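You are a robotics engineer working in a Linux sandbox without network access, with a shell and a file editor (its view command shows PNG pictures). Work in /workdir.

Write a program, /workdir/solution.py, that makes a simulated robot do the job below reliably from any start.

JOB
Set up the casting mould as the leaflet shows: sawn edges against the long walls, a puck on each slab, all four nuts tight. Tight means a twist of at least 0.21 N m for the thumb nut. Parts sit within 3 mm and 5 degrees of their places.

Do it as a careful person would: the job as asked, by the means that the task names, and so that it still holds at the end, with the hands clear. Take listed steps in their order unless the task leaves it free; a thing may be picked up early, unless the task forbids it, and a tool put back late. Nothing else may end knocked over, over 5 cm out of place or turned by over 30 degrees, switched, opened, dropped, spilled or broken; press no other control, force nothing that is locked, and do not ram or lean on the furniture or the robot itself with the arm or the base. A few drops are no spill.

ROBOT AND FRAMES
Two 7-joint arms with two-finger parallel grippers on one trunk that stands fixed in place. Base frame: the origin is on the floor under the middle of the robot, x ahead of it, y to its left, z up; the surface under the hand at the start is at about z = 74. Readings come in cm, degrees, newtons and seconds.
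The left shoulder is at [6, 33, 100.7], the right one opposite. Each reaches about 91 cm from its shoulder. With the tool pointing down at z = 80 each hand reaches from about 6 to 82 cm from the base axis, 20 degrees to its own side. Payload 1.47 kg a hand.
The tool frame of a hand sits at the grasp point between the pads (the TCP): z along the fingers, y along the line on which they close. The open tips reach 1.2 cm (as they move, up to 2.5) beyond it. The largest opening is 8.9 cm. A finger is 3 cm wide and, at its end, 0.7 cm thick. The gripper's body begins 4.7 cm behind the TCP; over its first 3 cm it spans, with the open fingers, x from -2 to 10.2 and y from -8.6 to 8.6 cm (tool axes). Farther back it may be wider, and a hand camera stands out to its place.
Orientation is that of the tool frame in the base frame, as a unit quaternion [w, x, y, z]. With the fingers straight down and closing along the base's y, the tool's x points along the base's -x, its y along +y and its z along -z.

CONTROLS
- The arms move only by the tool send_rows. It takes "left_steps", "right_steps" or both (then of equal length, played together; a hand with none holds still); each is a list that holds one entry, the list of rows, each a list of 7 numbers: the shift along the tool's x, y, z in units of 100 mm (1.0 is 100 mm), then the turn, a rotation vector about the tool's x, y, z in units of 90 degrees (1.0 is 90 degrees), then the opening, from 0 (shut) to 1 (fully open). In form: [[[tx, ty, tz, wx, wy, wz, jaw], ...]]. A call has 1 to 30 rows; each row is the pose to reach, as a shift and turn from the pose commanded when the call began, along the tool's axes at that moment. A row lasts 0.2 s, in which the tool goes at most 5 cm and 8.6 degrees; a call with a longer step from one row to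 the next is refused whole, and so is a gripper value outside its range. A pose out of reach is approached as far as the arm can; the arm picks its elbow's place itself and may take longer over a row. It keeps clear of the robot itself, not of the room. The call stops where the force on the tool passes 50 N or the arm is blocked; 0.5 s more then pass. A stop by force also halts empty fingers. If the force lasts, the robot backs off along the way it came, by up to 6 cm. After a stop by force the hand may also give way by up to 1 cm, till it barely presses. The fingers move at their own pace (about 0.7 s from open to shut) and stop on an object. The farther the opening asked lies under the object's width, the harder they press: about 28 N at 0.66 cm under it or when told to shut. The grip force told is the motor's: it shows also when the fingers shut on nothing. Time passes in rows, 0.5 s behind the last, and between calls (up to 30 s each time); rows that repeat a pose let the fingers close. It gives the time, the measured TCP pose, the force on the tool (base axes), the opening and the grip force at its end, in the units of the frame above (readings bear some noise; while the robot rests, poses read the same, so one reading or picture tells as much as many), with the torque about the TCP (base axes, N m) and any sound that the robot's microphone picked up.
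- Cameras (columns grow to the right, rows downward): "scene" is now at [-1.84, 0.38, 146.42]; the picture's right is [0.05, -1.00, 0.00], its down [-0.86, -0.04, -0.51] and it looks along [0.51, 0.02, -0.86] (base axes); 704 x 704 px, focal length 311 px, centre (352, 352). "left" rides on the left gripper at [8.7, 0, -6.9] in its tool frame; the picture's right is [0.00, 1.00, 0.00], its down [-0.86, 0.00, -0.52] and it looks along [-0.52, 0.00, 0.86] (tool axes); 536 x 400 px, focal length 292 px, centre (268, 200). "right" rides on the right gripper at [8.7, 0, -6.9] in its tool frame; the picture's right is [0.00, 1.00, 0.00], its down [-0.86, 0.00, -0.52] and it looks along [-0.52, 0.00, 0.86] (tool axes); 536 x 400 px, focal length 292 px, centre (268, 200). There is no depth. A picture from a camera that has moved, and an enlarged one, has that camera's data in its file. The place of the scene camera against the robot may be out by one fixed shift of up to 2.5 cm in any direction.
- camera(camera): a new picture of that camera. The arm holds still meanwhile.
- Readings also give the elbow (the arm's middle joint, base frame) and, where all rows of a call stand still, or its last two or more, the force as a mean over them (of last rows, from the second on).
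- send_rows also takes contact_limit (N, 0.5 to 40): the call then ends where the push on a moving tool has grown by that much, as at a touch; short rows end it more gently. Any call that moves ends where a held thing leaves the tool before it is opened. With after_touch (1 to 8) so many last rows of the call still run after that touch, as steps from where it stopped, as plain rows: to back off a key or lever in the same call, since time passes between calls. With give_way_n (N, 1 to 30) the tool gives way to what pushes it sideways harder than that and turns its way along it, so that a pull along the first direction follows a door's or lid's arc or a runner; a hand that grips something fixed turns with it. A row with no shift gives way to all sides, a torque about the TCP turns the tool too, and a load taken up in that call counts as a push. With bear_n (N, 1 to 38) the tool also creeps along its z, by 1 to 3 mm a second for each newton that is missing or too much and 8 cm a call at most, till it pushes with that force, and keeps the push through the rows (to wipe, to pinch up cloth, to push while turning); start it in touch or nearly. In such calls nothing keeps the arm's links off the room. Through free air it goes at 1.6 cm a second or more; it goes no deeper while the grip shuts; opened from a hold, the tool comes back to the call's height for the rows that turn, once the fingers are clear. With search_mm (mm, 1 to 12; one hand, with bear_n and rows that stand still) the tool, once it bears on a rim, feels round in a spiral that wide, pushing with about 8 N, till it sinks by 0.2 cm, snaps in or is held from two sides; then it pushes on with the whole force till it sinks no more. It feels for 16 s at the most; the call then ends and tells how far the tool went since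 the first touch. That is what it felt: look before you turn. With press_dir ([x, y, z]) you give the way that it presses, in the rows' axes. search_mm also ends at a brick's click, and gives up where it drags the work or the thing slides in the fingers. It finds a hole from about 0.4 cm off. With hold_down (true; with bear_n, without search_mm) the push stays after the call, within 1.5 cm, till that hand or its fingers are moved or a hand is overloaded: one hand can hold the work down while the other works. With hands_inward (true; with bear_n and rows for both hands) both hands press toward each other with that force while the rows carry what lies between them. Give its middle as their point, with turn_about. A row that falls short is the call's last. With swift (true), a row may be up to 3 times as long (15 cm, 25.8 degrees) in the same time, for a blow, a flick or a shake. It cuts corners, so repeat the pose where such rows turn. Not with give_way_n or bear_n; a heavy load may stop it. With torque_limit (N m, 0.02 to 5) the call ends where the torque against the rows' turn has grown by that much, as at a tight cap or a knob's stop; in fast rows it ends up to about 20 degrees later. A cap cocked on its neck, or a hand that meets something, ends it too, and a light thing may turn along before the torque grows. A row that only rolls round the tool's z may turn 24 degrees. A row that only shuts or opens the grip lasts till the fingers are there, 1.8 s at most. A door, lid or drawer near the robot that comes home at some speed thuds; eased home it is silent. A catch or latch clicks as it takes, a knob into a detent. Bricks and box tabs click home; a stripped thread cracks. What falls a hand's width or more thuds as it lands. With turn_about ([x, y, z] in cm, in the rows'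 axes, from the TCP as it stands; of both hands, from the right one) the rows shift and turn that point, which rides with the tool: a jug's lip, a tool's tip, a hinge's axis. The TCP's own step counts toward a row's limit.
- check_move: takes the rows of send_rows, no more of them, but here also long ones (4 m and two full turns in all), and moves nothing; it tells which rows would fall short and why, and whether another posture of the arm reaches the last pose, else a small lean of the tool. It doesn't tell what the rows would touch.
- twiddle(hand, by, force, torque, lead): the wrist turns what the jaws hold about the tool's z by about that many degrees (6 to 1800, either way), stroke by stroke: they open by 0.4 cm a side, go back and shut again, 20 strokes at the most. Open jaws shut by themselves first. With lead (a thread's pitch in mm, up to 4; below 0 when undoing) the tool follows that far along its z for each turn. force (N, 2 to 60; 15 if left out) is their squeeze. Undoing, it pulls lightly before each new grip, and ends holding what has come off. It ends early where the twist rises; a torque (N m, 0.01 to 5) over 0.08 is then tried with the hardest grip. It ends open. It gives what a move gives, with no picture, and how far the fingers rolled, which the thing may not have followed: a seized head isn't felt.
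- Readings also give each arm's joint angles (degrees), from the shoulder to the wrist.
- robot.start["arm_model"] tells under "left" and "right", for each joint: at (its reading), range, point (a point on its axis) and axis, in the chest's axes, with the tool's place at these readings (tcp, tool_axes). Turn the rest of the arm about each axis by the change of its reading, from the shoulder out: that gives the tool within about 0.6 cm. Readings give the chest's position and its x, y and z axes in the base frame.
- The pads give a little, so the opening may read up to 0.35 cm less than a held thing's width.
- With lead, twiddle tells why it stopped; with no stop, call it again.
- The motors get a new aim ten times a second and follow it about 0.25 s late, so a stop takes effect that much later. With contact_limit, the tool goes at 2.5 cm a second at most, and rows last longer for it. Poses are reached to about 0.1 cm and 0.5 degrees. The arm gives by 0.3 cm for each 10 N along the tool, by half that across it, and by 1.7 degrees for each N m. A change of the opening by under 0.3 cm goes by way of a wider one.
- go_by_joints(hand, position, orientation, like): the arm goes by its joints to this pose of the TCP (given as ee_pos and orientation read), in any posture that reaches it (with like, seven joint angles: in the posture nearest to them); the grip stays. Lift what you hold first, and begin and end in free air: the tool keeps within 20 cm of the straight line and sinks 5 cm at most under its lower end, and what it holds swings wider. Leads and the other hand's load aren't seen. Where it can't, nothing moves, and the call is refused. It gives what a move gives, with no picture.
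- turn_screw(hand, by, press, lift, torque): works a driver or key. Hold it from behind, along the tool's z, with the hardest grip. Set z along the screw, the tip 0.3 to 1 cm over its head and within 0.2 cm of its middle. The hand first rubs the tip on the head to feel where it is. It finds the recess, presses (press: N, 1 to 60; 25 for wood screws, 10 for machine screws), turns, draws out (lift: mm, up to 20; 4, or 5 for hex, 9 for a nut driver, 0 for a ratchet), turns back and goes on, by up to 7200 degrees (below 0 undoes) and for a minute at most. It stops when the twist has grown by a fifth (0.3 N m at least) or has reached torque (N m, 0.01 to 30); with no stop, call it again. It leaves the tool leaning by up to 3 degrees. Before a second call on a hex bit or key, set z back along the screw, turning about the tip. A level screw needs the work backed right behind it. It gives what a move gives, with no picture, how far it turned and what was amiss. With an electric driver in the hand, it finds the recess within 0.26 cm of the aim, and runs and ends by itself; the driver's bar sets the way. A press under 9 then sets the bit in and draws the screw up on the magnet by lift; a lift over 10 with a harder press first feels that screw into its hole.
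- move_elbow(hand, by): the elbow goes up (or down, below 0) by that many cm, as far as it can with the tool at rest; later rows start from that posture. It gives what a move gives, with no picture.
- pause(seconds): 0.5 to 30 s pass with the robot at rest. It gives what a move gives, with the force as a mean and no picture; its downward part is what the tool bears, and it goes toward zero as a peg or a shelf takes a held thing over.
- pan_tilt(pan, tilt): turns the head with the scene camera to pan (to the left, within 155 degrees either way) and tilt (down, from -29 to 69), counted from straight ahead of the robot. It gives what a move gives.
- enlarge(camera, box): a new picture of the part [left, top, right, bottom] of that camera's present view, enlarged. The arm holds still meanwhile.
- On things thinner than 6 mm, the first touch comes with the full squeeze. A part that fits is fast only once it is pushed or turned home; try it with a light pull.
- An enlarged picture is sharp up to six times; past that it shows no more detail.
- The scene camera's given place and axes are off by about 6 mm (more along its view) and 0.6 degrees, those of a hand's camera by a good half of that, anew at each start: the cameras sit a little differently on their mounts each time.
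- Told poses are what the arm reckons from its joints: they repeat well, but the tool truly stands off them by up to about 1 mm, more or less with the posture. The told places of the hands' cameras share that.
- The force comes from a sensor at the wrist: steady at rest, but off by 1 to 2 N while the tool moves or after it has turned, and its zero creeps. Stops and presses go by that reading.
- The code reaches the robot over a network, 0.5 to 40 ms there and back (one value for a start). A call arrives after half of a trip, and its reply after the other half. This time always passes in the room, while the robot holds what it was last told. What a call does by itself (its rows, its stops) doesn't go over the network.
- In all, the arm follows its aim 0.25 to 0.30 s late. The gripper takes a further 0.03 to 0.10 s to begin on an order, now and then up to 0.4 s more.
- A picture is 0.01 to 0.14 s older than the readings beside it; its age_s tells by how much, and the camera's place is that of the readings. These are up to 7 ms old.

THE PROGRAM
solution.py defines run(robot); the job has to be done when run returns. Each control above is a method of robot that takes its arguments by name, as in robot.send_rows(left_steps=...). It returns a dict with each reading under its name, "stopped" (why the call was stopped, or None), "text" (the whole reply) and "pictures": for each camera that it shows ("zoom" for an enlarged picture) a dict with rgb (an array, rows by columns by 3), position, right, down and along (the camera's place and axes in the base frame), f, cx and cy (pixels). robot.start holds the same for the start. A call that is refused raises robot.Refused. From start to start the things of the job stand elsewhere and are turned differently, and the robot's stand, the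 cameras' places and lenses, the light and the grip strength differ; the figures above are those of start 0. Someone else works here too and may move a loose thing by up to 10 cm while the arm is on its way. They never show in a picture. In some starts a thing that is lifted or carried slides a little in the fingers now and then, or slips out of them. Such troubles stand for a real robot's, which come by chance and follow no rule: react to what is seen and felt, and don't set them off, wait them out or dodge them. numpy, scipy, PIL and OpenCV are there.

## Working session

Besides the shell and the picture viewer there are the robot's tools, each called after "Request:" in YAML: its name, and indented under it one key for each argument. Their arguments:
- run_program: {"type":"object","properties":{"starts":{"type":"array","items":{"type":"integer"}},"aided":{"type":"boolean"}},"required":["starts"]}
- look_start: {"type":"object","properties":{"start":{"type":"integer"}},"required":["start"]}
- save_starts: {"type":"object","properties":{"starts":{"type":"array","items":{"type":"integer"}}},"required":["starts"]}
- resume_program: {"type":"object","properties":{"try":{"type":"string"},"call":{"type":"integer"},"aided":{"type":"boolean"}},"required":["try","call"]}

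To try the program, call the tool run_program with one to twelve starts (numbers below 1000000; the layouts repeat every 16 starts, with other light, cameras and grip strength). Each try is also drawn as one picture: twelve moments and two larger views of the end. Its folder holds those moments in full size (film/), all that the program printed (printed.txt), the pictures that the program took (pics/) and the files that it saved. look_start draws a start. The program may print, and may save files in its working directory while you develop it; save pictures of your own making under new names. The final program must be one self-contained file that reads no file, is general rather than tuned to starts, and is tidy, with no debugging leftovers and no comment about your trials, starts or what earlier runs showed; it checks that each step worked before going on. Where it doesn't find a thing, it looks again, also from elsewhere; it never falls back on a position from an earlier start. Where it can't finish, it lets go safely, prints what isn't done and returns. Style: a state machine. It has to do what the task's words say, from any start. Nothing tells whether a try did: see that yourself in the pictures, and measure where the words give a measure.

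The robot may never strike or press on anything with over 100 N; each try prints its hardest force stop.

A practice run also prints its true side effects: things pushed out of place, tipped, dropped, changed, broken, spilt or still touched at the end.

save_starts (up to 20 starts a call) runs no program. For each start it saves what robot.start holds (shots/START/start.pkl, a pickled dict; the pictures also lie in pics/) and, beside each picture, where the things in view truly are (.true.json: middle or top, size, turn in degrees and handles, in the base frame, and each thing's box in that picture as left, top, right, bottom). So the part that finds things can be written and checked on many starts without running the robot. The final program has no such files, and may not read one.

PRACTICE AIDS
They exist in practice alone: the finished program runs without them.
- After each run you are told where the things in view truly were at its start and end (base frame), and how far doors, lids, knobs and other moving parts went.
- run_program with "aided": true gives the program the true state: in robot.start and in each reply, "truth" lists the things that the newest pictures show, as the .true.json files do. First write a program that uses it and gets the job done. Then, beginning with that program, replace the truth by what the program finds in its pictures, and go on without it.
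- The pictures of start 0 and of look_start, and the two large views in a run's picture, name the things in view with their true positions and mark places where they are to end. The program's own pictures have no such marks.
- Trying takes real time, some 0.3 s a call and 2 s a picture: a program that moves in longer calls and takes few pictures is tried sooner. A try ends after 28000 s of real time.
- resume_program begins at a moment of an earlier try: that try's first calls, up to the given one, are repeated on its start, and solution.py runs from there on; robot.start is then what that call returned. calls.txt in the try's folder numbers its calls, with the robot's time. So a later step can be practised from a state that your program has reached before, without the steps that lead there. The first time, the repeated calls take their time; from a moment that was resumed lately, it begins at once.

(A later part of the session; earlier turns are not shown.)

```bash
cd /workdir && cat src/80_job.py src/75_nuts.py
```

```text
# ---------------------------------------------------------------------------
# The job, as a state machine: each state does one step, checks it and returns the next state
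# ---------------------------------------------------------------------------

MOST_TROUBLES = 6
MOST_PLANS = 12


class Job:
    def __init__(self, robot):
        self.rig, self.bench = Rig(robot), Bench()
        self.eyes, self.planner = Eyes(self.rig, self.bench), Planner(self.rig, self.bench)
        self.hands = Hands(self.rig, self.bench, self.eyes, self.planner)
        self.wrench = Wrench(self.hands)
        self.slot = self.body = self.plan = self.target = self.stand = None
        self.troubles, self.plans = collections.Counter(), collections.Counter()

    def run(self):
        state = self.begin
        while state:
            state = self.step(state)

    def step(self, state):
        try:
            return state()
        except (Trouble, ValueError, IndexError, cv2.error) as trouble:
            print(f"Trouble: {trouble}")
            self.troubles[self.slot] += 1
            if state == self.let_go:
                return self.report
            return self.let_go if state == self.put_back or isinstance(trouble, Stuck) else self.put_back

    def begin(self):
        for arm in self.rig.arms:
            self.rig.park(arm, self.bench.obstacles())
        if self.troubles[self.slot] >= MOST_TROUBLES:
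            return self.report
        if not self.bench.plate:
            self.eyes.find_mould()
        return self.survey

    def survey(self):
        self.eyes.survey()
        return self.choose

    def choose(self):
        self.slot = next((slot for slot in self.bench.slots if not slot.done), None)
        self.plans[self.slot] += 1
        if not self.slot:
            return self.review
        if self.plans[self.slot] > MOST_PLANS:
            raise Trouble(f"the {self.slot.name} comes no nearer to its place")
        if self.slot.body:
            return self.tighten if self.slot.shape is NUT else self.push_home
        self.body, self.plan, self.target = self.planner.plan(self.slot)
        return self.approach if self.plan else self.drag_free

    def drag_free(self):
        arm, path = self.planner.drag_free(self.body)
        self.hands.drag(self.body, arm, path)
        if not self.eyes.inspect(arm, self.body):
            raise Trouble(f"the {self.body.shape.name} was lost from sight")
        return self.choose

    def approach(self):
        carry, body = self.plan[0], self.body
        self.hands.stand_off(carry.pick, self.planner.can_carry(carry))
        before = body.T
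        score = self.eyes.confirm(self.rig.snap(carry.arm.camera), body)
        distance, degrees = apart(before, body.T)
        if score > LIKELY and distance < 0.7 and degrees < 8:
            return self.pick
        body.T = before
        return self.seek

    def seek(self):
        if not self.eyes.inspect(self.plan[0].arm, self.body):
            raise Trouble(f"the {self.body.shape.name} is not where it was")
        return self.choose

    def pick(self):
        hold, body = self.plan[0].pick, self.body
        if not (self.hands.grasp(hold, body) and self.eyes.sits_as_planned(hold.arm)):
            self.hands.release(hold.arm, hold.opening)
            hold.distrust()
            return self.seek
        self.hands.lift(body)
        return self.deliver

    def deliver(self):
        site = self.plan[0].put.site
        if site.origin is None:
            return self.hand_over if site.aloft else self.set_down
        return self.start_nut if self.slot.shape is NUT else self.fit_in

    def hand_over(self):
        give, carry, body = self.plan[0].put, self.plan[1], self.body
        can_put = self.planner.can_put(give)
        self.hands.bring(body, give.pose, lambda joints: can_put(joints) and leaves_room(give.arm, joints, carry.pick))
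        self.hands.stand_off(carry.pick, self.planner.can_carry(carry))
        views = [self.rig.snap(arm.camera) for arm in (give.arm, carry.arm)]
        if self.eyes.measure_grip(views, body) < LIKELY:
            raise Trouble(f"the {body.shape.name} is not seen in the hand as it should be")
        seen = Body(body.shape, body.T)
        track(views[1:], [seen], [0.1] * 3 + [0.5] * 3, seen.T, [])
        if not self.hands.grasp(carry.pick, seen):
            raise Trouble(f"the {carry.arm.name} hand did not get the {body.shape.name}")
        carry.arm.held = body
        self.plan.pop(0)
        self.hands.release(give.arm, give.opening)
        self.rig.park(give.arm, self.bench.obstacles())
        return self.deliver

    def set_down(self):
        put = self.plan[0].put
        self.hands.set_down(self.body, put)
        self.hands.release(put.arm, put.opening)
        self.body.T = self.body.shape.resting(levelled(put.part), Body(self.body.shape, put.part).bottom())
        if self.eyes.confirm(self.rig.snap(put.arm.camera), self.body) < LIKELY:
            return self.seek
        if put.site is self.target and self.body.moved_since(put.part) < 1.5:
            self.rig.park(put.arm, self.bench.obstacles())
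            return self.fit_in_with_both_hands
        return self.choose

    def fit_in(self):
        put = self.plan[0].put
        self.hands.place(self.body, self.slot, inv(put.site.origin) @ put.pose)
        self.hands.release(put.arm, put.opening)
        return self.verified([put.arm])

    def fit_in_with_both_hands(self):
        self.hands.clasp(self.body)
        self.stand = self.body.T
        self.hands.place(self.body, self.slot, np.eye(4))
        self.hands.unclasp()
        return self.verified(self.rig.arms)

    def push_home(self):
        self.body = self.slot.body
        arm, path = self.planner.drag_home(self.slot)
        met_wall = self.hands.drag(self.body, arm, path)
        following = self.verified([arm])
        self.slot.done &= met_wall or self.bench.misplacement(self.slot, self.body)[0][1] < 0.12
        return following

    def verified(self, arms):
        """Looks with these hands whether the part is in its slot."""
        views, slot, body = [self.rig.snap(arm.camera) for arm in arms], self.slot, self.body
        slot.body = None
        if body.bottom() > self.bench.pose_of(slot)[2, 3] - slot.shape.half[2] + 0.6:
            raise Trouble(f"the {slot.name} did not go all the way down")
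        self.eyes.follow_mould(views, body.p)
        body.T = levelled(raised(body.T, self.bench.pose_of(slot)[2, 3] - body.p[2]))
        score = self.eyes.confirm(views[0], body)
        if score > LIKELY and self.bench.has_entered(slot, body):
            self.bench.enter(slot, body)
        elif score < LIKELY or slot.shape is not PUCK:
            raise Trouble(f"the {slot.name} is not seen in its place")
        return self.choose

    def start_nut(self):
        put = self.plan[0].put
        self.wrench.start(self.body, self.slot, put)
        self.hands.release(put.arm, put.opening)
        self.bench.enter(self.slot, self.body)
        return self.tighten

    def tighten(self):
        self.wrench.tighten(self.slot)
        self.slot.done = True
        return self.choose

    def review(self):
        """Looks the finished mould over from all round."""
        for arm in self.rig.arms:
            self.rig.park(arm, self.bench.obstacles())
        zooms, views, _ = self.eyes.tour(())
        if self.eyes.check_mould(zooms[:1] + views):
            self.eyes.survey()
        return self.report if all(slot.done for slot in self.bench.slots) else self.choose

    def put_back(self):
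        """After trouble: sets down what is still held."""
        hands, body = self.hands, self.body
        for carry in self.plan or ():
            carry.pick.distrust()
        for arm in self.rig.arms:
            if arm.held:
                self.rig.call("pause", seconds=1)
                arm.held = None if arm.has_lost_hold() else arm.held
        arms = self.rig.holders(body) if body else []
        if len(arms) == 2:
            hands.bring(body, raised(self.stand, STUD_HEIGHT + 1))
            hands.lower(body, self.stand)
        elif arms:
            arm, hold = arms[0], self.plan[0].pick
            hands.get_clear(self.rig.other(arm))
            self.rig.park(self.rig.other(arm), self.bench.obstacles())
            if hold.site.aloft:
                hold = self.bench.stage_for(body).hold(arm, hold.grip_number) or self.plan[0].put
            hands.lift(body, max(0.5, PLATE_TOP + STUD_HEIGHT + 0.7 - body.bottom()))
            hands.set_down(body, hold)
        return self.let_go

    def let_go(self):
        if all(arm.held for arm in self.rig.arms):
            self.hands.unclasp()
        for arm in self.rig.arms:
            self.hands.get_clear(arm)
        return self.begin if self.troubles[self.slot] <= MOST_TROUBLES else self.report

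    def report(self):
        undone = [slot.name for slot in self.bench.slots if not slot.done]
        print("Not done: " + ", ".join(undone) if undone else "The mould is set up and all four nuts are tight.")


def run(robot):
    Job(robot).run()

# ---------------------------------------------------------------------------
# The thumb nuts
# ---------------------------------------------------------------------------

THREAD_PITCH = 0.125
THREAD_START = 0.67
NUT_WIDTH = 3.05
CINCH_STEP = 2.5
SEATING_TWIST, TIGHT_TWIST, WANTED_TWIST = 0.17, 0.21, 0.33


def is_tight(twists):
    """Whether a nut has held clearly more than the twist that is asked for: once by far, or several times by a little."""
    return sum(max(0, twist - TIGHT_TWIST - 0.02) for twist in twists) >= 0.075


class Wrench:
    def __init__(self, hands):
        self.hands, self.rig, self.bench, self.eyes = hands, hands.rig, hands.bench, hands.eyes

    def stroke(self, arm, axis, degrees, nudge):
        """Turns the gripped nut clockwise till the twist rises. Returns how far it went, and whether that stopped it."""
        start = arm.T
        path = arc(shift(nudge) @ start, axis, -degrees, 8, -THREAD_PITCH * degrees / 360)
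        stopped = self.rig.play({arm: path + path[-1:]}, torque_limit=SEATING_TWIST)
        return apart(start, arm.T)[1], bool(stopped)

    def is_caught(self, arm):
        """Whether the thread holds the gripped nut against a light pull."""
        start = arm.T
        caught = self.hands.feel(arm, raised(start, 0.6), 3, 0.06) > 0.2
        if caught:
            self.rig.move(arm, start)
        return caught

    def start(self, nut, slot, hold):
        """Sets a held nut on its stud and turns it till the thread has caught."""
        arm, hands = hold.arm, self.hands
        for attempt in range(3):
            hands.look_out(nut, slot, self.bench.pose_of(slot) @ hold.flip, attempt > 0)
            T, height = self.bench.pose_of(slot) @ hold.flip, slot.entry
            for nudge in NUDGES[:(1, 5, 13)[attempt]]:
                hands.hover(nut, shift(nudge) @ raised(T, height + 0.6))
                height = max(slot.entry, hands.sink(nut, shift(nudge) @ T, THREAD_START - 0.5, 3, 0.06))
                if height < slot.entry + 0.2 * (attempt + 1):
                    self.stroke(arm, nut.p, (hold.site.spins - 1) * SPIN_STEP, -0.08 * Z)
                    if self.is_caught(arm):
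                        return
                hands.lift(nut, max(0.1, T[2, 3] + height + 0.6 - nut.p[2]))
        raise Trouble(f"the {slot.name} does not catch")

    def locate(self, arm, slot):
        """Measures where the stud is, and how high the nut sits on it."""
        view, nut = self.rig.snap(arm.camera), slot.body
        seen = self.eyes.follow_mould([view], nut.p)
        home = self.bench.pose_of(slot)
        nut.T = raised(home, nut.p[2] - home[2, 3])
        if not seen or track([view], [nut], [0.03, 0.03, 0.3, 0.5, 0.5, 0.01], shift(nut.p), self.bench.scenery()) < 0.45:
            raise Trouble(f"the {slot.name} is not seen on its stud")
        return float(np.clip(nut.p[2] - home[2, 3], 0, slot.entry))

    def twist(self, arm, axis):
        """The torque on the hand about the stud."""
        return arm.torque[2] + np.cross(arm.T[:3, 3] - axis, arm.force)[2] / 100

    def cinch(self, arm, axis, degrees, opening):
        """Grips hard and turns in small steps, reading the twist at rest. Returns the most that it held for a while."""
        rig = self.rig
        rig.play({arm: [arm.T] * 3})
        unloaded, twists, held = self.twist(arm, axis), [0.0] * 4, 0.0
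        rig.set_jaw(arm, 0)
        for _ in range(int(min(degrees, 90) / CINCH_STEP)):
            rig.play({arm: settled([turned_about(arm.T, axis, Z, -CINCH_STEP)])})
            twists.append(self.twist(arm, axis) - unloaded)
            held = max(held, np.mean(twists[-4:]))
            if held >= WANTED_TWIST:
                break
        rig.set_jaw(arm, opening)
        return held - max(0, self.twist(arm, axis) - unloaded)

    def run_down(self, arm, axis, degrees):
        """One stroke with a light grip, in which the hand centres itself on the nut, so as not to drag the mould about.

        Returns how far it went, whether the twist stopped it, and how far the hand gave way.
        """
        unloaded, turned, given, pieces = arm.force, 0.0, np.zeros(3), 1 + (degrees > 110)

        def off_centre():
            across = unit(arm.T[:3, 1] * [1, 1, 0])
            return np.clip((arm.force - unloaded) @ across / 80, -0.06, 0.06) * across

        self.rig.set_jaw(arm, NUT_WIDTH - 0.28)
        for _ in range(pieces):
            given = given + off_centre()
            piece, seated = self.stroke(arm, axis + given, degrees / pieces, off_centre())
            turned += piece
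            if seated:
                break
        return turned, seated, given + off_centre()

    def tighten(self, slot):
        """Runs a started nut down stroke by stroke, and makes it tight."""
        rig, hands = self.rig, self.hands
        hold, degrees, onward = hands.planner.strokes(slot)
        arm = hold.arm
        hands.stand_off(hold, onward)
        height, felt, unseen, twists = self.locate(arm, slot), np.zeros(3), 0, [0.0]

        def axis():
            return self.bench.pose_of(slot)[:3, 3] + felt

        def start():
            return shift(felt + height * Z) @ self.bench.pose_of(slot) @ hold.flip @ hold.grip

        def swing_back(turned):
            rig.play({arm: settled(arc(arm.T, axis(), turned, 18)[:-1] + [start()])}, swift=True)

        if not hands.reach_in(arm, start(), hold.opening):
            raise Trouble(f"the fingers don't get round the {slot.name}")
        for _ in range(round(3600 / degrees) + 4):
            turned, seated, given = self.run_down(arm, axis(), degrees)
            felt, unseen = np.clip(felt + given, -0.3, 0.3), unseen + turned
            height = max(0, height - THREAD_PITCH * turned / 360)
            rig.set_jaw(arm, hold.opening)
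            swing_back(turned)
            if seated or twists[-1] > SEATING_TWIST or (height < 0.02 and unseen > 500):
                twists.append(self.cinch(arm, axis(), degrees, hold.opening))
                if is_tight(twists):
                    slot.body.T = self.bench.pose_of(slot)
                    hands.release(arm, hold.opening)
                    return
                swing_back(apart(arm.T, start())[1])
            if seated or unseen > 500:
                slot.body.T = raised(self.bench.pose_of(slot), height)
                height, unseen = (height + self.locate(arm, slot)) / 2, 0
                rig.move(arm, start())
        raise Trouble(f"the {slot.name} does not get tight")
```

```bash
cd /workdir && cat src/70_hands.py src/65_eyes.py
```

```text
# ---------------------------------------------------------------------------
# Handling
# ---------------------------------------------------------------------------

BOTH_HANDS = dict(hands_inward=True, bear_n=12)
PUSHES = (6, 6, 6, 9, 9, 12, 15)
NUDGES = [np.zeros(3)] + [apply(turn(Z, a), radius * X) for radius, angles in
                          ((0.13, (90, 270, 0, 180)), (0.24, range(45, 405, 45))) for a in angles]


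class Hands:
    def __init__(self, rig, bench, eyes, planner):
        self.rig, self.bench, self.eyes, self.planner = rig, bench, eyes, planner

    def feel(self, arm, goal, limit=4.0, step=0.3):
        """Goes slowly to the goal, or till the hand touches something. Returns the way that is left."""
        self.rig.play({arm: line(arm.T, goal, step, 3)}, contact_limit=limit)
        return apart(arm.T, goal)[0]

    def stand_off(self, hold, onward):
        """Brings the open hand to where it can look at the part and then go straight in."""
        arm, rig = hold.arm, self.rig
        if not rig.other(arm).held:
            rig.park(rig.other(arm), self.bench.obstacles())
        arm.jaw = FULL_GAP
        rig.travel(arm, backed(hold.tool, STANDOFF), self.bench.obstacles(), onward)

    def reach_in(self, arm, tool, opening):
        """Goes in from the stand-off. Tells whether the open fingers got round the part."""
        arm.jaw = opening
        self.rig.drive({arm: line(arm.T, backed(tool, 3.5), 0.9)})
        if abs(arm.gap - opening) > 0.3:
            self.rig.set_jaw(arm, opening)
        left = self.feel(arm, tool)
        if left > 0.15:
            self.rig.move(arm, backed(arm.T, 0.2))
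        return left < 0.45

    def grasp(self, hold, body):
        """Tells whether the part came squarely between the pads."""
        arm = hold.arm
        seen = hold.part if hold.site.aloft else hold.site.origin
        body.T = body.T @ inv(seen) @ hold.pose
        if not self.reach_in(arm, body.T @ hold.grip, hold.opening):
            return False
        self.rig.set_jaw(arm, 0)
        if not -0.55 < arm.gap - hold.width < 0.4 + apart(seen, hold.part)[1] / 40:
            return False
        planned = inv(hold.grip)
        arm.held, arm.grip = body, shift((apply(inv(arm.T), body.p) - planned[:3, 3]) * [1, 0, 1]) @ planned
        arm.width = arm.gap
        body.T = arm.T @ arm.grip
        return True

    def check_hold(self, body):
        if any(arm.has_lost_hold() for arm in self.rig.holders(body)):
            raise Trouble(f"the {body.shape.name} slipped out of the fingers")

    def guide(self, body, path, **options):
        """Takes a part through these poses, with one hand or between two."""
        rig, arms = self.rig, self.rig.holders(body)
        paths = {arm: [T @ inv(body.T) @ arm.T for T in path] for arm in arms}
        if len(arms) == 1:
            rig.play(paths, **options)
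        else:
            seat = inv(rig.frame_between_hands()) @ body.T
            rig.play(paths, **BOTH_HANDS)
            body.T = rig.frame_between_hands() @ seat
            for arm in arms:
                arm.take(body)
        self.check_hold(body)

    def bring(self, body, T, onward=anywhere):
        """Carries a part to a pose, over whatever is in the way."""
        arms = self.rig.holders(body)
        if len(arms) == 2:
            high = raised(body.T, max(0, T[2, 3] - body.p[2]))
            for goal in (high, T):
                self.guide(body, settled(line(body.T, goal, 0.7, 2)))
        else:
            self.rig.travel(arms[0], T @ inv(arms[0].grip), self.bench.obstacles(body), onward)
            self.check_hold(body)

    def lift(self, body, height=1.5):
        """Lifts a part straight up, but not so hard that the plate could come along."""
        start = body.T
        self.guide(body, line(start, raised(start, height), 0.4), contact_limit=7)
        if body.p[2] - start[2, 3] < height - 0.4 or sum(arm.force[2] for arm in self.rig.holders(body)) < -7:
            self.guide(body, line(body.T, start, 0.3), contact_limit=12)
            raise Stuck(f"the {body.shape.name} does not come up")

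    def sink(self, body, T, height, limit, step):
        """Lowers a part till it is at a height above the pose T, or touches. Returns its height then.

        Two hands feel their way step by step, since a stop by force would slacken their hold.
        """
        arms, path = self.rig.holders(body), line(body.T, raised(T, height), step, 1)
        unloaded = sum(arm.force[2] for arm in arms)
        for piece in [path] if len(arms) == 1 else [[U] for U in path]:
            self.guide(body, piece, contact_limit=limit)
            if sum(arm.force[2] for arm in arms) - unloaded > limit:
                break
        return body.p[2] - T[2, 3]

    def lower(self, body, T, pushes=PUSHES[:3]):
        """Lowers a part all the way to the pose T, giving way to its guides. Returns the height that is left."""
        arms = self.rig.holders(body)
        unloaded = sum(arm.force for arm in arms)
        for push in pushes:
            if body.p[2] - T[2, 3] < 0.55 or self.sink(body, T, 0.35, push, 0.3) < 0.55:
                return self.sink(body, T, -0.3, 3, 0.08)
            T = shift(np.clip((sum(arm.force for arm in arms) - unloaded) / 50, -0.1, 0.1) * [1, 1, 0]) @ T
        return body.p[2] - T[2, 3]

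    def hover(self, body, T):
        """Takes a part from its lookout to a pose just above its place."""
        over = pose(T[:3, :3], np.r_[T[:2, 3], max(T[2, 3], body.p[2])])
        self.guide(body, settled(line(body.T, over, 0.5, 2) + line(over, T, 0.4)), contact_limit=5)

    def feel_in(self, body, T, entry, nudges):
        """Tries spots round the pose T till the part goes in between its guides. Returns that pose, or None."""
        clear = entry + 0.35
        for nudge in nudges:
            aim = shift(nudge) @ T
            self.guide(body, settled([raised(body.T, T[2, 3] + clear - body.p[2]), raised(aim, clear)]))
            height = self.sink(body, aim, entry - 0.75, 2.5, 0.07)
            if height < entry - 0.5:
                return aim
            clear = max(height, entry) + 0.2
        return None

    def look_out(self, body, slot, T, careful):
        """Holds a part where the camera sees both it and its place, and measures them."""
        arms, obstacles = self.rig.holders(body), self.bench.obstacles(body)
        arm, load = arms[0], Hull.joined([arm.load().moved(inv(arm.grip)) for arm in arms])
        aside = unit(((T @ inv(arm.grip))[:3, 1] if len(arms) == 1 else X) * [1, 1, 0])
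        aside *= np.sign(aside @ (self.bench.plate.p - T[:3, 3] + arm.inward(T[:3, 3])))
        for distance in (0,) if slot.shape in (PUCK, *SLABS) else (2.5, -2.5, 0):
            lookout = shift(distance * aside) @ raised(T, slot.entry + HOVER + 0.4)
            while load.moved(lookout).gap(obstacles) < 0.9 and lookout[2, 3] < SWING_LEVEL:
                lookout = raised(lookout, 0.7)
            onward = self.planner.can_reach(arm, lookout @ inv(arm.grip), T @ inv(arm.grip))
            if len(arms) == 2 or self.rig.posture_for(arm, lookout @ inv(arm.grip), onward) is not None:
                break
        self.bring(body, lookout, onward)
        self.eyes.line_up(body, T[:3, 3], careful)
        self.check_hold(body)

    def check_room(self, body, T):
        """The hand has to fit into the mould with the part as it now sits in the fingers."""
        arm, *others = self.rig.holders(body)
        if not others and gripper(arm.gap).moved(raised(T, 0.2) @ inv(arm.grip)).gap(self.bench.obstacles(body)) < -0.1:
            raise Trouble(f"the {body.shape.name} has slid too far in the fingers")

    def place(self, body, slot, offset):
        """Lines a held part up with its slot by sight and by touch, and lowers it there."""
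        for attempt in range(3):
            self.look_out(body, slot, self.bench.aim_for(slot) @ offset, attempt > 0 or slot.shape is SHORT_WALL)
            T = self.bench.aim_for(slot) @ offset
            self.check_room(body, T)
            self.hover(body, raised(T, slot.entry + 0.45))
            aim = self.feel_in(body, T, slot.entry, NUDGES[:(1, 5, 13)[attempt]]) if slot.entry else T
            slack = 0.55 if slot.shape is PUCK else slot.entry - 1.5 if attempt == 2 or slot.shape is LONG_WALL else 0.3
            if aim is not None and self.lower(body, aim, PUSHES if slot.entry else PUSHES[:1]) < slack:
                return
            self.lift(body, max(0.3, T[2, 3] + slot.entry + 0.6 - body.p[2]))
        raise Trouble(f"the {slot.name} does not go in")

    def set_down(self, body, hold):
        self.bring(body, hover_over(hold) @ inv(hold.grip), self.planner.can_put(hold))
        self.eyes.measure_grip([self.rig.snap(hold.arm.camera)], body)
        self.hover(body, raised(hold.pose, min(hold.site.entry, 3)))
        if self.lower(body, hold.pose) > 0.8:
            raise Trouble(f"something is under the {body.shape.name}")

    def release(self, arm, opening=0.0):
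        """Lets go, draws back and opens wide."""
        arm.held = None
        self.rig.set_jaw(arm, max(opening, arm.gap + 0.5))
        self.withdraw(arm)

    def withdraw(self, arm):
        path = [backed(arm.T, d) for d in (0.4, 1, 1.8, 2.8, 4, 5.5, 6.6, STANDOFF)]
        if gripper(FULL_GAP).moved(path[-1]).gap(self.bench.obstacles()) < 0.8:
            path += line(path[-1], raised(path[-1], 3), 1.0)
        self.rig.play({arm: settled(path)})
        self.rig.set_jaw(arm, FULL_GAP)

    def get_clear(self, arm):
        """Frees a hand, wherever it is; what it still holds is first lowered till it rests on something."""
        if arm.held:
            self.feel(arm, raised(arm.T, TABLE_TOP - arm.T[2, 3]), 3)
        if arm.held or gripper(FULL_GAP).moved(arm.T).gap(self.bench.obstacles()) < 2.5:
            self.release(arm, arm.gap + 0.8)
        elif arm.gap < FULL_GAP - 0.5:
            self.rig.set_jaw(arm, FULL_GAP)

    def clasp(self, wall):
        """Takes a long wall that stands on the plate by its ends, between the shut fingers of both hands."""
        rig, frame = self.rig, shift(wall.p) @ turn(Z, (heading(wall.T[:3, 1]) + 90) % 180 - 90)
        holds, way = self.planner.end_holds(), self.bench.plate.p[0] + STUD_X - wall.p[0]
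        for arm, T in holds.items():
            high, far = (frame @ shift(x, arm.side, z) @ T for x, z in ((0, 3.5), (way, 7)))
            rig.set_jaw(arm, 0)
            rig.travel(arm, high, self.bench.obstacles(), self.planner.can_reach(arm, high, far, raised(far, -7)))
        rig.drive({arm: line(arm.T, frame @ shift(0, 0.5 * arm.side, 0) @ T, 0.5) for arm, T in holds.items()},
                  contact_limit=5)
        rig.play({arm: [arm.T] * 6 for arm in rig.arms}, **BOTH_HANDS)
        gaps = [apply(inv(frame), arm.T[:3, 3])[1] - T[1, 3] for arm, T in holds.items()]
        if abs(gaps[0] - gaps[1]) > 0.8:
            raise Trouble("the hands don't bear on the long wall's ends")
        wall.T = shift(np.mean(gaps) * frame[:3, 1]) @ wall.T
        for arm in rig.arms:
            arm.take(wall)
            arm.width = 0

    def unclasp(self):
        rig = self.rig
        for arm in rig.arms:
            arm.held = None
        rig.play({arm: line(arm.T, shift(2.6 * arm.side * Y) @ arm.T, 0.3) for arm in rig.arms})
        rig.drive({arm: line(arm.T, backed(arm.T, STANDOFF + 2), 1.5) for arm in rig.arms})
        for arm in rig.arms:
            rig.set_jaw(arm, FULL_GAP)

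    def drag(self, body, arm, path):
        """Slides a part under the shut fingers, on a path that leads down, along and up. Tells whether it met something."""
        rig, obstacles = self.rig, self.bench.obstacles()
        way = path[2][:3, 3] - path[1][:3, 3]
        rig.park(rig.other(arm), obstacles)
        rig.set_jaw(arm, 0)
        rig.travel(arm, path[0], obstacles, self.planner.can_reach(arm, *path))
        if self.feel(arm, raised(path[1], 0.5)) < 0.3 and self.feel(arm, raised(path[1], -0.4), 3, 0.1) > 0.1:
            rig.play({arm: [arm.T] * 2 + settled(line(arm.T, shift(way) @ arm.T, 0.25))},
                     bear_n=4, press_dir=(-arm.T[2, :3]).tolist(), contact_limit=18)
            body.T = shift((arm.T[:3, 3] - path[1][:3, 3]) * [1, 1, 0]) @ body.T
        loaded = arm.force
        rig.move(arm, shift(Z - 0.15 * unit(way)) @ arm.T, 0.3)
        resistance = (arm.force - loaded) @ unit(way)
        self.withdraw(arm)
        return resistance > 3

# ---------------------------------------------------------------------------
# Looking
# ---------------------------------------------------------------------------

# Each: the spot looked at (from the board's origin, on the left), distance, facing and lean.
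PLATE_VIEWS = (((0, 3), 27, -55, 55), ((-3, 0), 26, -10, 42))
KIT_VIEWS = (((-8, 43), 32, -5, 31), ((-6, 30), 28, -50, 42), ((-19, 30), 27, -25, 20), ((-18, 10), 27, -10, 31))
ZOOM_STRIPS = ((-25, 25), (15, 62), (-58, -15))


class Eyes:
    def __init__(self, rig, bench):
        self.rig, self.bench = rig, bench
        self.calibrated, self.surveys = False, 0

    def look_at(self, arm, target, distance, facing, lean):
        """A picture of the target from as near this side and slant as the arm comes with ease, or None."""
        obstacles, other, poses, costs = self.bench.obstacles(), self.rig.other(arm), [], []
        for swerve, dip in itertools.product(range(-70, 71, 10), range(-30, 31, 5)):
            T = tool_pose((0, 0, 0), facing + swerve, lean + dip)
            poses.append(shift(target - apply(T @ HAND_CAMERA, distance * Z)) @ T)
            costs.append(abs(swerve) / 30 + abs(dip) / 10)
        other_hand = [gripper(FULL_GAP).moved(T) for T in (other.T, backed(other.T, STANDOFF), raised(other.T, -6))]
        in_the_way, other_links = Hull.joined([obstacles, *other_hand]), other.kinematics.balls(other.joints)
        free = (poses[k] for (k,) in ranked(arm.kinematics.strain(poses) + costs)
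                if arm.load().moved(poses[k]).gap(in_the_way, 4) > 3.5
                and gap_between_balls(arm.kinematics.balls(arm.kinematics.joints(poses[k])), other_links) > 6)
        for T in itertools.islice(free, 3):
            if self.rig.posture_for(arm, T) is not None:
                with contextlib.suppress(NoWay):
                    self.rig.travel(arm, T, obstacles)
                    return self.rig.snap(arm.camera)
        return None

    def zoom_on(self, body, *ranges):
        return self.rig.zoom(apply(body.T, list(itertools.product(*ranges))))

    def look_for_leaflet(self, plate, board):
        return find_leaflet(self.zoom_on(board, (10, 32), (-28, 28), (-2, 26)), plate, board)

    def find_mould(self):
        """Finds plate, board and leaflet roughly, with the head's camera."""
        rig, bench = self.rig, self.bench
        for pan, tilt in ((0, 50), (0, 40), (15, 55), (-15, 55)):
            rig.call("pan_tilt", pan=pan, tilt=tilt)
            score, T = spot_plate([rig.snap(rig.head)])
            if score > 0.15:
                plate, board = Body(BASE_PLATE, T), Body(KIT_BOARD, raised(T, BOARD_TOP - PLATE_TOP))
                balance_colours([rig.overview], plate)
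                leaflet = self.look_for_leaflet(plate, board)
                if leaflet:
                    bench.plate, bench.board, bench.leaflet = plate, board, leaflet
                    return
        raise Trouble("the base plate and the leaflet were not found")

    def tour(self, kit_views=KIT_VIEWS):
        """Pictures of the whole kit: from the head, and from the hands over the plate and over the parts."""
        rig, board = self.rig, self.bench.board
        swerve = (0, 20, -20)[self.surveys % 3]
        self.surveys += 1
        zooms = [self.zoom_on(board, (-27, 14), strip, (-1, 4)) for strip in ZOOM_STRIPS]
        of_plate, of_kit = [], []
        for arm in rig.arms:
            for views, wanted in ((of_kit, kit_views), (of_plate, PLATE_VIEWS)):
                for (x, y), distance, facing, lean in wanted:
                    target = apply(board.T, (x, y * arm.side, 1.7))
                    views += filter(None, [self.look_at(arm, target, distance, (facing + swerve) * arm.side, lean)])
            rig.park(arm, self.bench.obstacles())
        return zooms, of_plate, of_kit

    def first_calibration(self, zooms, of_plate, of_kit):
        """Learns how the cameras sit: those of the hands by the plate, then all by the large parts."""
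        bench, close_ups = self.bench, of_plate + of_kit
        plate, seen_at = bench.plate, bench.plate.p
        plate.T = spot_plate(of_plate)[1]
        for stages in (ROUGH + FINE[:1], FINE):
            calibrate(of_plate, plate, stages=stages)
        bench.board.T = raised(plate.T, BOARD_TOP - plate.p[2])
        balance_colours(close_ups, plate)
        marks = []
        for shape in (LONG_WALL, *SLABS, BAR):
            marks += find(close_ups, shape, bench.scenery() + marks, self.kit_area(), KIT[shape])
        calibrate(close_ups, plate, marks, ((0.5, False), (0.3, False), (0.15, False)))
        align_head(zooms, plate.p - seen_at, [plate, *marks])
        calibrate(zooms + close_ups, plate, marks, FINE)
        bench.board.T = raised(plate.T, BOARD_TOP - plate.p[2])
        bench.leaflet = self.look_for_leaflet(plate, bench.board) or bench.leaflet
        self.calibrated = True

    def kit_area(self):
        middle = self.bench.board.p[:2]
        return middle + [-28, -56], middle + [18, 66], PLATE_TOP + (2.5 if self.surveys < 2 else 8)

    def survey(self):
        """Finds all parts anew."""
        bench = self.bench
        zooms, of_plate, of_kit = self.tour()
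        views = zooms + of_plate + of_kit
        if not self.calibrated:
            self.first_calibration(zooms, of_plate, of_kit)
        fallen = self.look_into_next_slot(views)
        doubted = [(slot, slot.body, slot.done) for slot in self.check_mould(zooms[:1] + of_plate)]
        for slot, _, _ in doubted:
            slot.body, slot.done = None, False
        bench.parts = [b for b in bench.parts if b in bench.assembly() + fallen]
        for shape in filter(bench.missing, KIT):
            bench.parts += find(views, shape, bench.scenery(), self.kit_area(), bench.missing(shape))
        bench.adopt()
        for slot, body, done in doubted:
            if not slot.body and bench.missing(slot.shape):
                slot.body, slot.done = body, done
                bench.parts.append(body)
        for body in bench.loose_parts():
            bench.settle(body)
        self.clear_up_doubts(views)

    def look_into_next_slot(self, views):
        """A part that was lost on the way may have fallen into its place, or nearly. Returns what is found there."""
        bench = self.bench
        bench.parts = [b for b in bench.parts if b in bench.assembly() or not bench.is_over_plate(b.p)]
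        tried = [identify(views, slot.shape, bench.pose_of(slot), bench.scenery())
                 for slot in [s for s in bench.slots if not s.body][:1]]
        fallen = [body for body in tried if body.score > SURE - 0.15 and has_room(body, bench.scenery())]
        bench.parts += fallen
        bench.adopt()
        return fallen

    def clear_up_doubts(self, views):
        """Looks closely at parts that fitted poorly, and at the likeliest places of those that are missing."""
        rig, bench = self.rig, self.bench
        guesses = (Body(shape, place) for shape in filter(bench.missing, KIT)
                   for place in likely_places(views, shape, bench.scenery(), self.kit_area(), bench.missing(shape) + 1)
                   if bench.missing(shape))
        for body in itertools.chain([b for b in bench.loose_parts() if b.score < 0.68], guesses):
            arm = rig.left if body.p[1] > 0 else rig.right
            bench.parts = [b for b in bench.parts if b is not body] + [body]
            rig.park(rig.other(arm), bench.obstacles())
            if not self.inspect(arm, body):
                bench.parts.remove(body)

    def register(self, views):
        """Corrects the poses of views so that they agree on where the mould is."""
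        for view in views:
            view.jitter = 3 * view.camera.jitter
        if views:
            fit(views, [], self.bench.scenery(), ((0.35, False),) + FINE, self.bench.assembly())

    def follow_mould(self, views, point=None):
        """Measures again where the plate stands with all that is on it. Tells whether the views showed it."""
        bench, bodies = self.bench, self.bench.assembly()
        spread = [0.5, 0.5, 0.001, 0.001, 0.001, 2] if point is None else [0.3, 0.3, 0.001, 0.001, 0.001, 1]
        frame, before = shift(bench.plate.p if point is None else point), [body.T for body in bodies]
        if track(views, bodies, spread, frame, bench.scenery(), 0.65) < LIKELY - 0.1:
            for body, T in zip(bodies, before):
                body.T = T
            return False
        for slot in bench.slots:
            if slot.body and slot.shape in (LONG_WALL, BAR):
                slot.body.T = between(slot.body.T, bench.pose_of(slot), 0.3)
        play = [Freedom(body, [0.05, 0.05, 0.001, 0.001, 0.001, 0.3]) for body in bodies[1:]]
        fit(views, [Freedom(bodies, spread, frame)] + play, bench.scenery(), FINE, jitter=False)
        return True

    def check_mould(self, views):
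        """Measures the mould from all round. Returns the slots whose parts aren't seen in them."""
        bench, doubted = self.bench, []
        if not self.follow_mould(views):
            change = spot_plate(views)[1] @ inv(bench.plate.T)
            for motion in (change, inv(change)):
                for body in bench.assembly():
                    body.T = motion @ body.T
                if self.follow_mould(views):
                    break
            else:
                raise Trouble("the mould was not found")
        self.register(views)
        for slot in bench.slots:
            if slot.body and agreement(views, [slot.body], bench.scenery())[1] > 1:
                seen = Body(slot.shape, slot.body.T)
                spread = [0.4, 0.4, 0.2, 2, 2, 0.01 if slot.shape.round else 2]
                score = track(views, [seen], spread, shift(seen.p), bench.scenery(slot.body), 0.65)
                if score < 0.5 or not bench.has_entered(slot, seen):
                    doubted.append(slot)
                elif not bench.is_home(slot, seen) or not slot.done:
                    slot.body.T = seen.T
                    bench.enter(slot, slot.body)
        return doubted

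    def confirm(self, view, body):
        """Measures a part that should lie about where it is known to. Returns the agreement."""
        flat = apart(levelled(body.T), body.T)[1] < 0.5
        spin = 0.01 if body.shape.round and abs(body.T[2, 2]) > 0.5 else 5
        spread = [0.6, 0.6, 0.02, 0.1, 0.1, spin] if flat else [0.4, 0.4, 0.1, 3, 3, 5]
        score = track([view], [body], spread, shift(body.p), self.bench.scenery(), leaps=body.lengthwise())
        if body.shape is LONG_WALL:
            check_grooves([view], body, self.bench.scenery(body))
        return score

    def inspect(self, arm, body):
        """Looks closely, from three sides, for a part near where it was. Tells whether it was found."""
        bench, towards = self.bench, heading(-arm.inward(body.p))
        distance = 19 + body.shape.half[0] / 2
        views = [self.look_at(arm, body.p, distance, towards + swerve, lean)
                 for swerve, lean in ((-50, 55), (0, 15), (50, 55))]
        reach = body.shape.half[0] + 12
        found = find(list(filter(None, views)), body.shape, bench.scenery(body),
                     (body.p[:2] - reach, body.p[:2] + reach, max(body.p[2], PLATE_TOP) + 4), 1)
        if found:
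            body.T, body.score = found[0].T, found[0].score
            bench.settle(body)
        return bool(found)

    def measure_grip(self, views, body):
        """Measures how a part sits in the hands that hold it. Returns the agreement."""
        arms = self.rig.holders(body)
        if len(arms) == 2:
            spread, frame = [0.4, 0.2, 0.3, 1, 5, 2], shift(body.p)
        else:
            askew = 3 if body.shape in SLABS else 0.01 if body.shape.round else 0.5
            spread = [0.5, 0.05, 0.5, 0.7, 8, askew] if len(views) > 1 else [0.3, 0.05, 0.1, 0.5, 1.5, askew]
            frame = arms[0].T @ shift(0, 0, 1.5)
        score = track(views, [body], spread, frame, self.bench.scenery(), leaps=body.lengthwise())
        for arm in arms:
            arm.take(body)
        return score

    def sits_as_planned(self, arm):
        """Whether a part that has just been gripped was still where it had been seen."""
        body, planned = arm.held, arm.held.T
        if body.shape.round:
            return True
        fits = self.measure_grip([self.rig.snap(arm.camera)], body) > LIKELY and apart(body.T, planned)[0] < 0.9
        body.T = planned
        arm.take(body)
        return fits

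    def line_up(self, body, point, careful):
        """Measures a held part against the mould near a point.

        In doubt the free hand looks on from the side, except at a puck, which is as dark as the pads.
        """
        rig, before = self.rig, body.T
        arms = rig.holders(body)
        views = [rig.snap(arm.camera) for arm in arms]
        if not self.follow_mould(views, point):
            raise Trouble("the mould is not where it was")
        if len(arms) == 1:
            if not careful and self.measure_grip(views, body) > 0.75 and body.moved_since(before) < 0.25:
                return
            body.T, watcher = before, rig.other(arms[0])
            arms[0].take(body)
            if body.shape is PUCK:
                return
            facing = 45 if body.shape is LONG_WALL or body.shape in SLABS else 75
            views += filter(None, [self.look_at(watcher, body.p - Z, 24, -facing * watcher.side, 75)])
        self.register(views[2 - len(arms):])
        if self.measure_grip(views, body) < LIKELY:
            raise Trouble(f"the {body.shape.name} is not seen in the hand as it should be")
```

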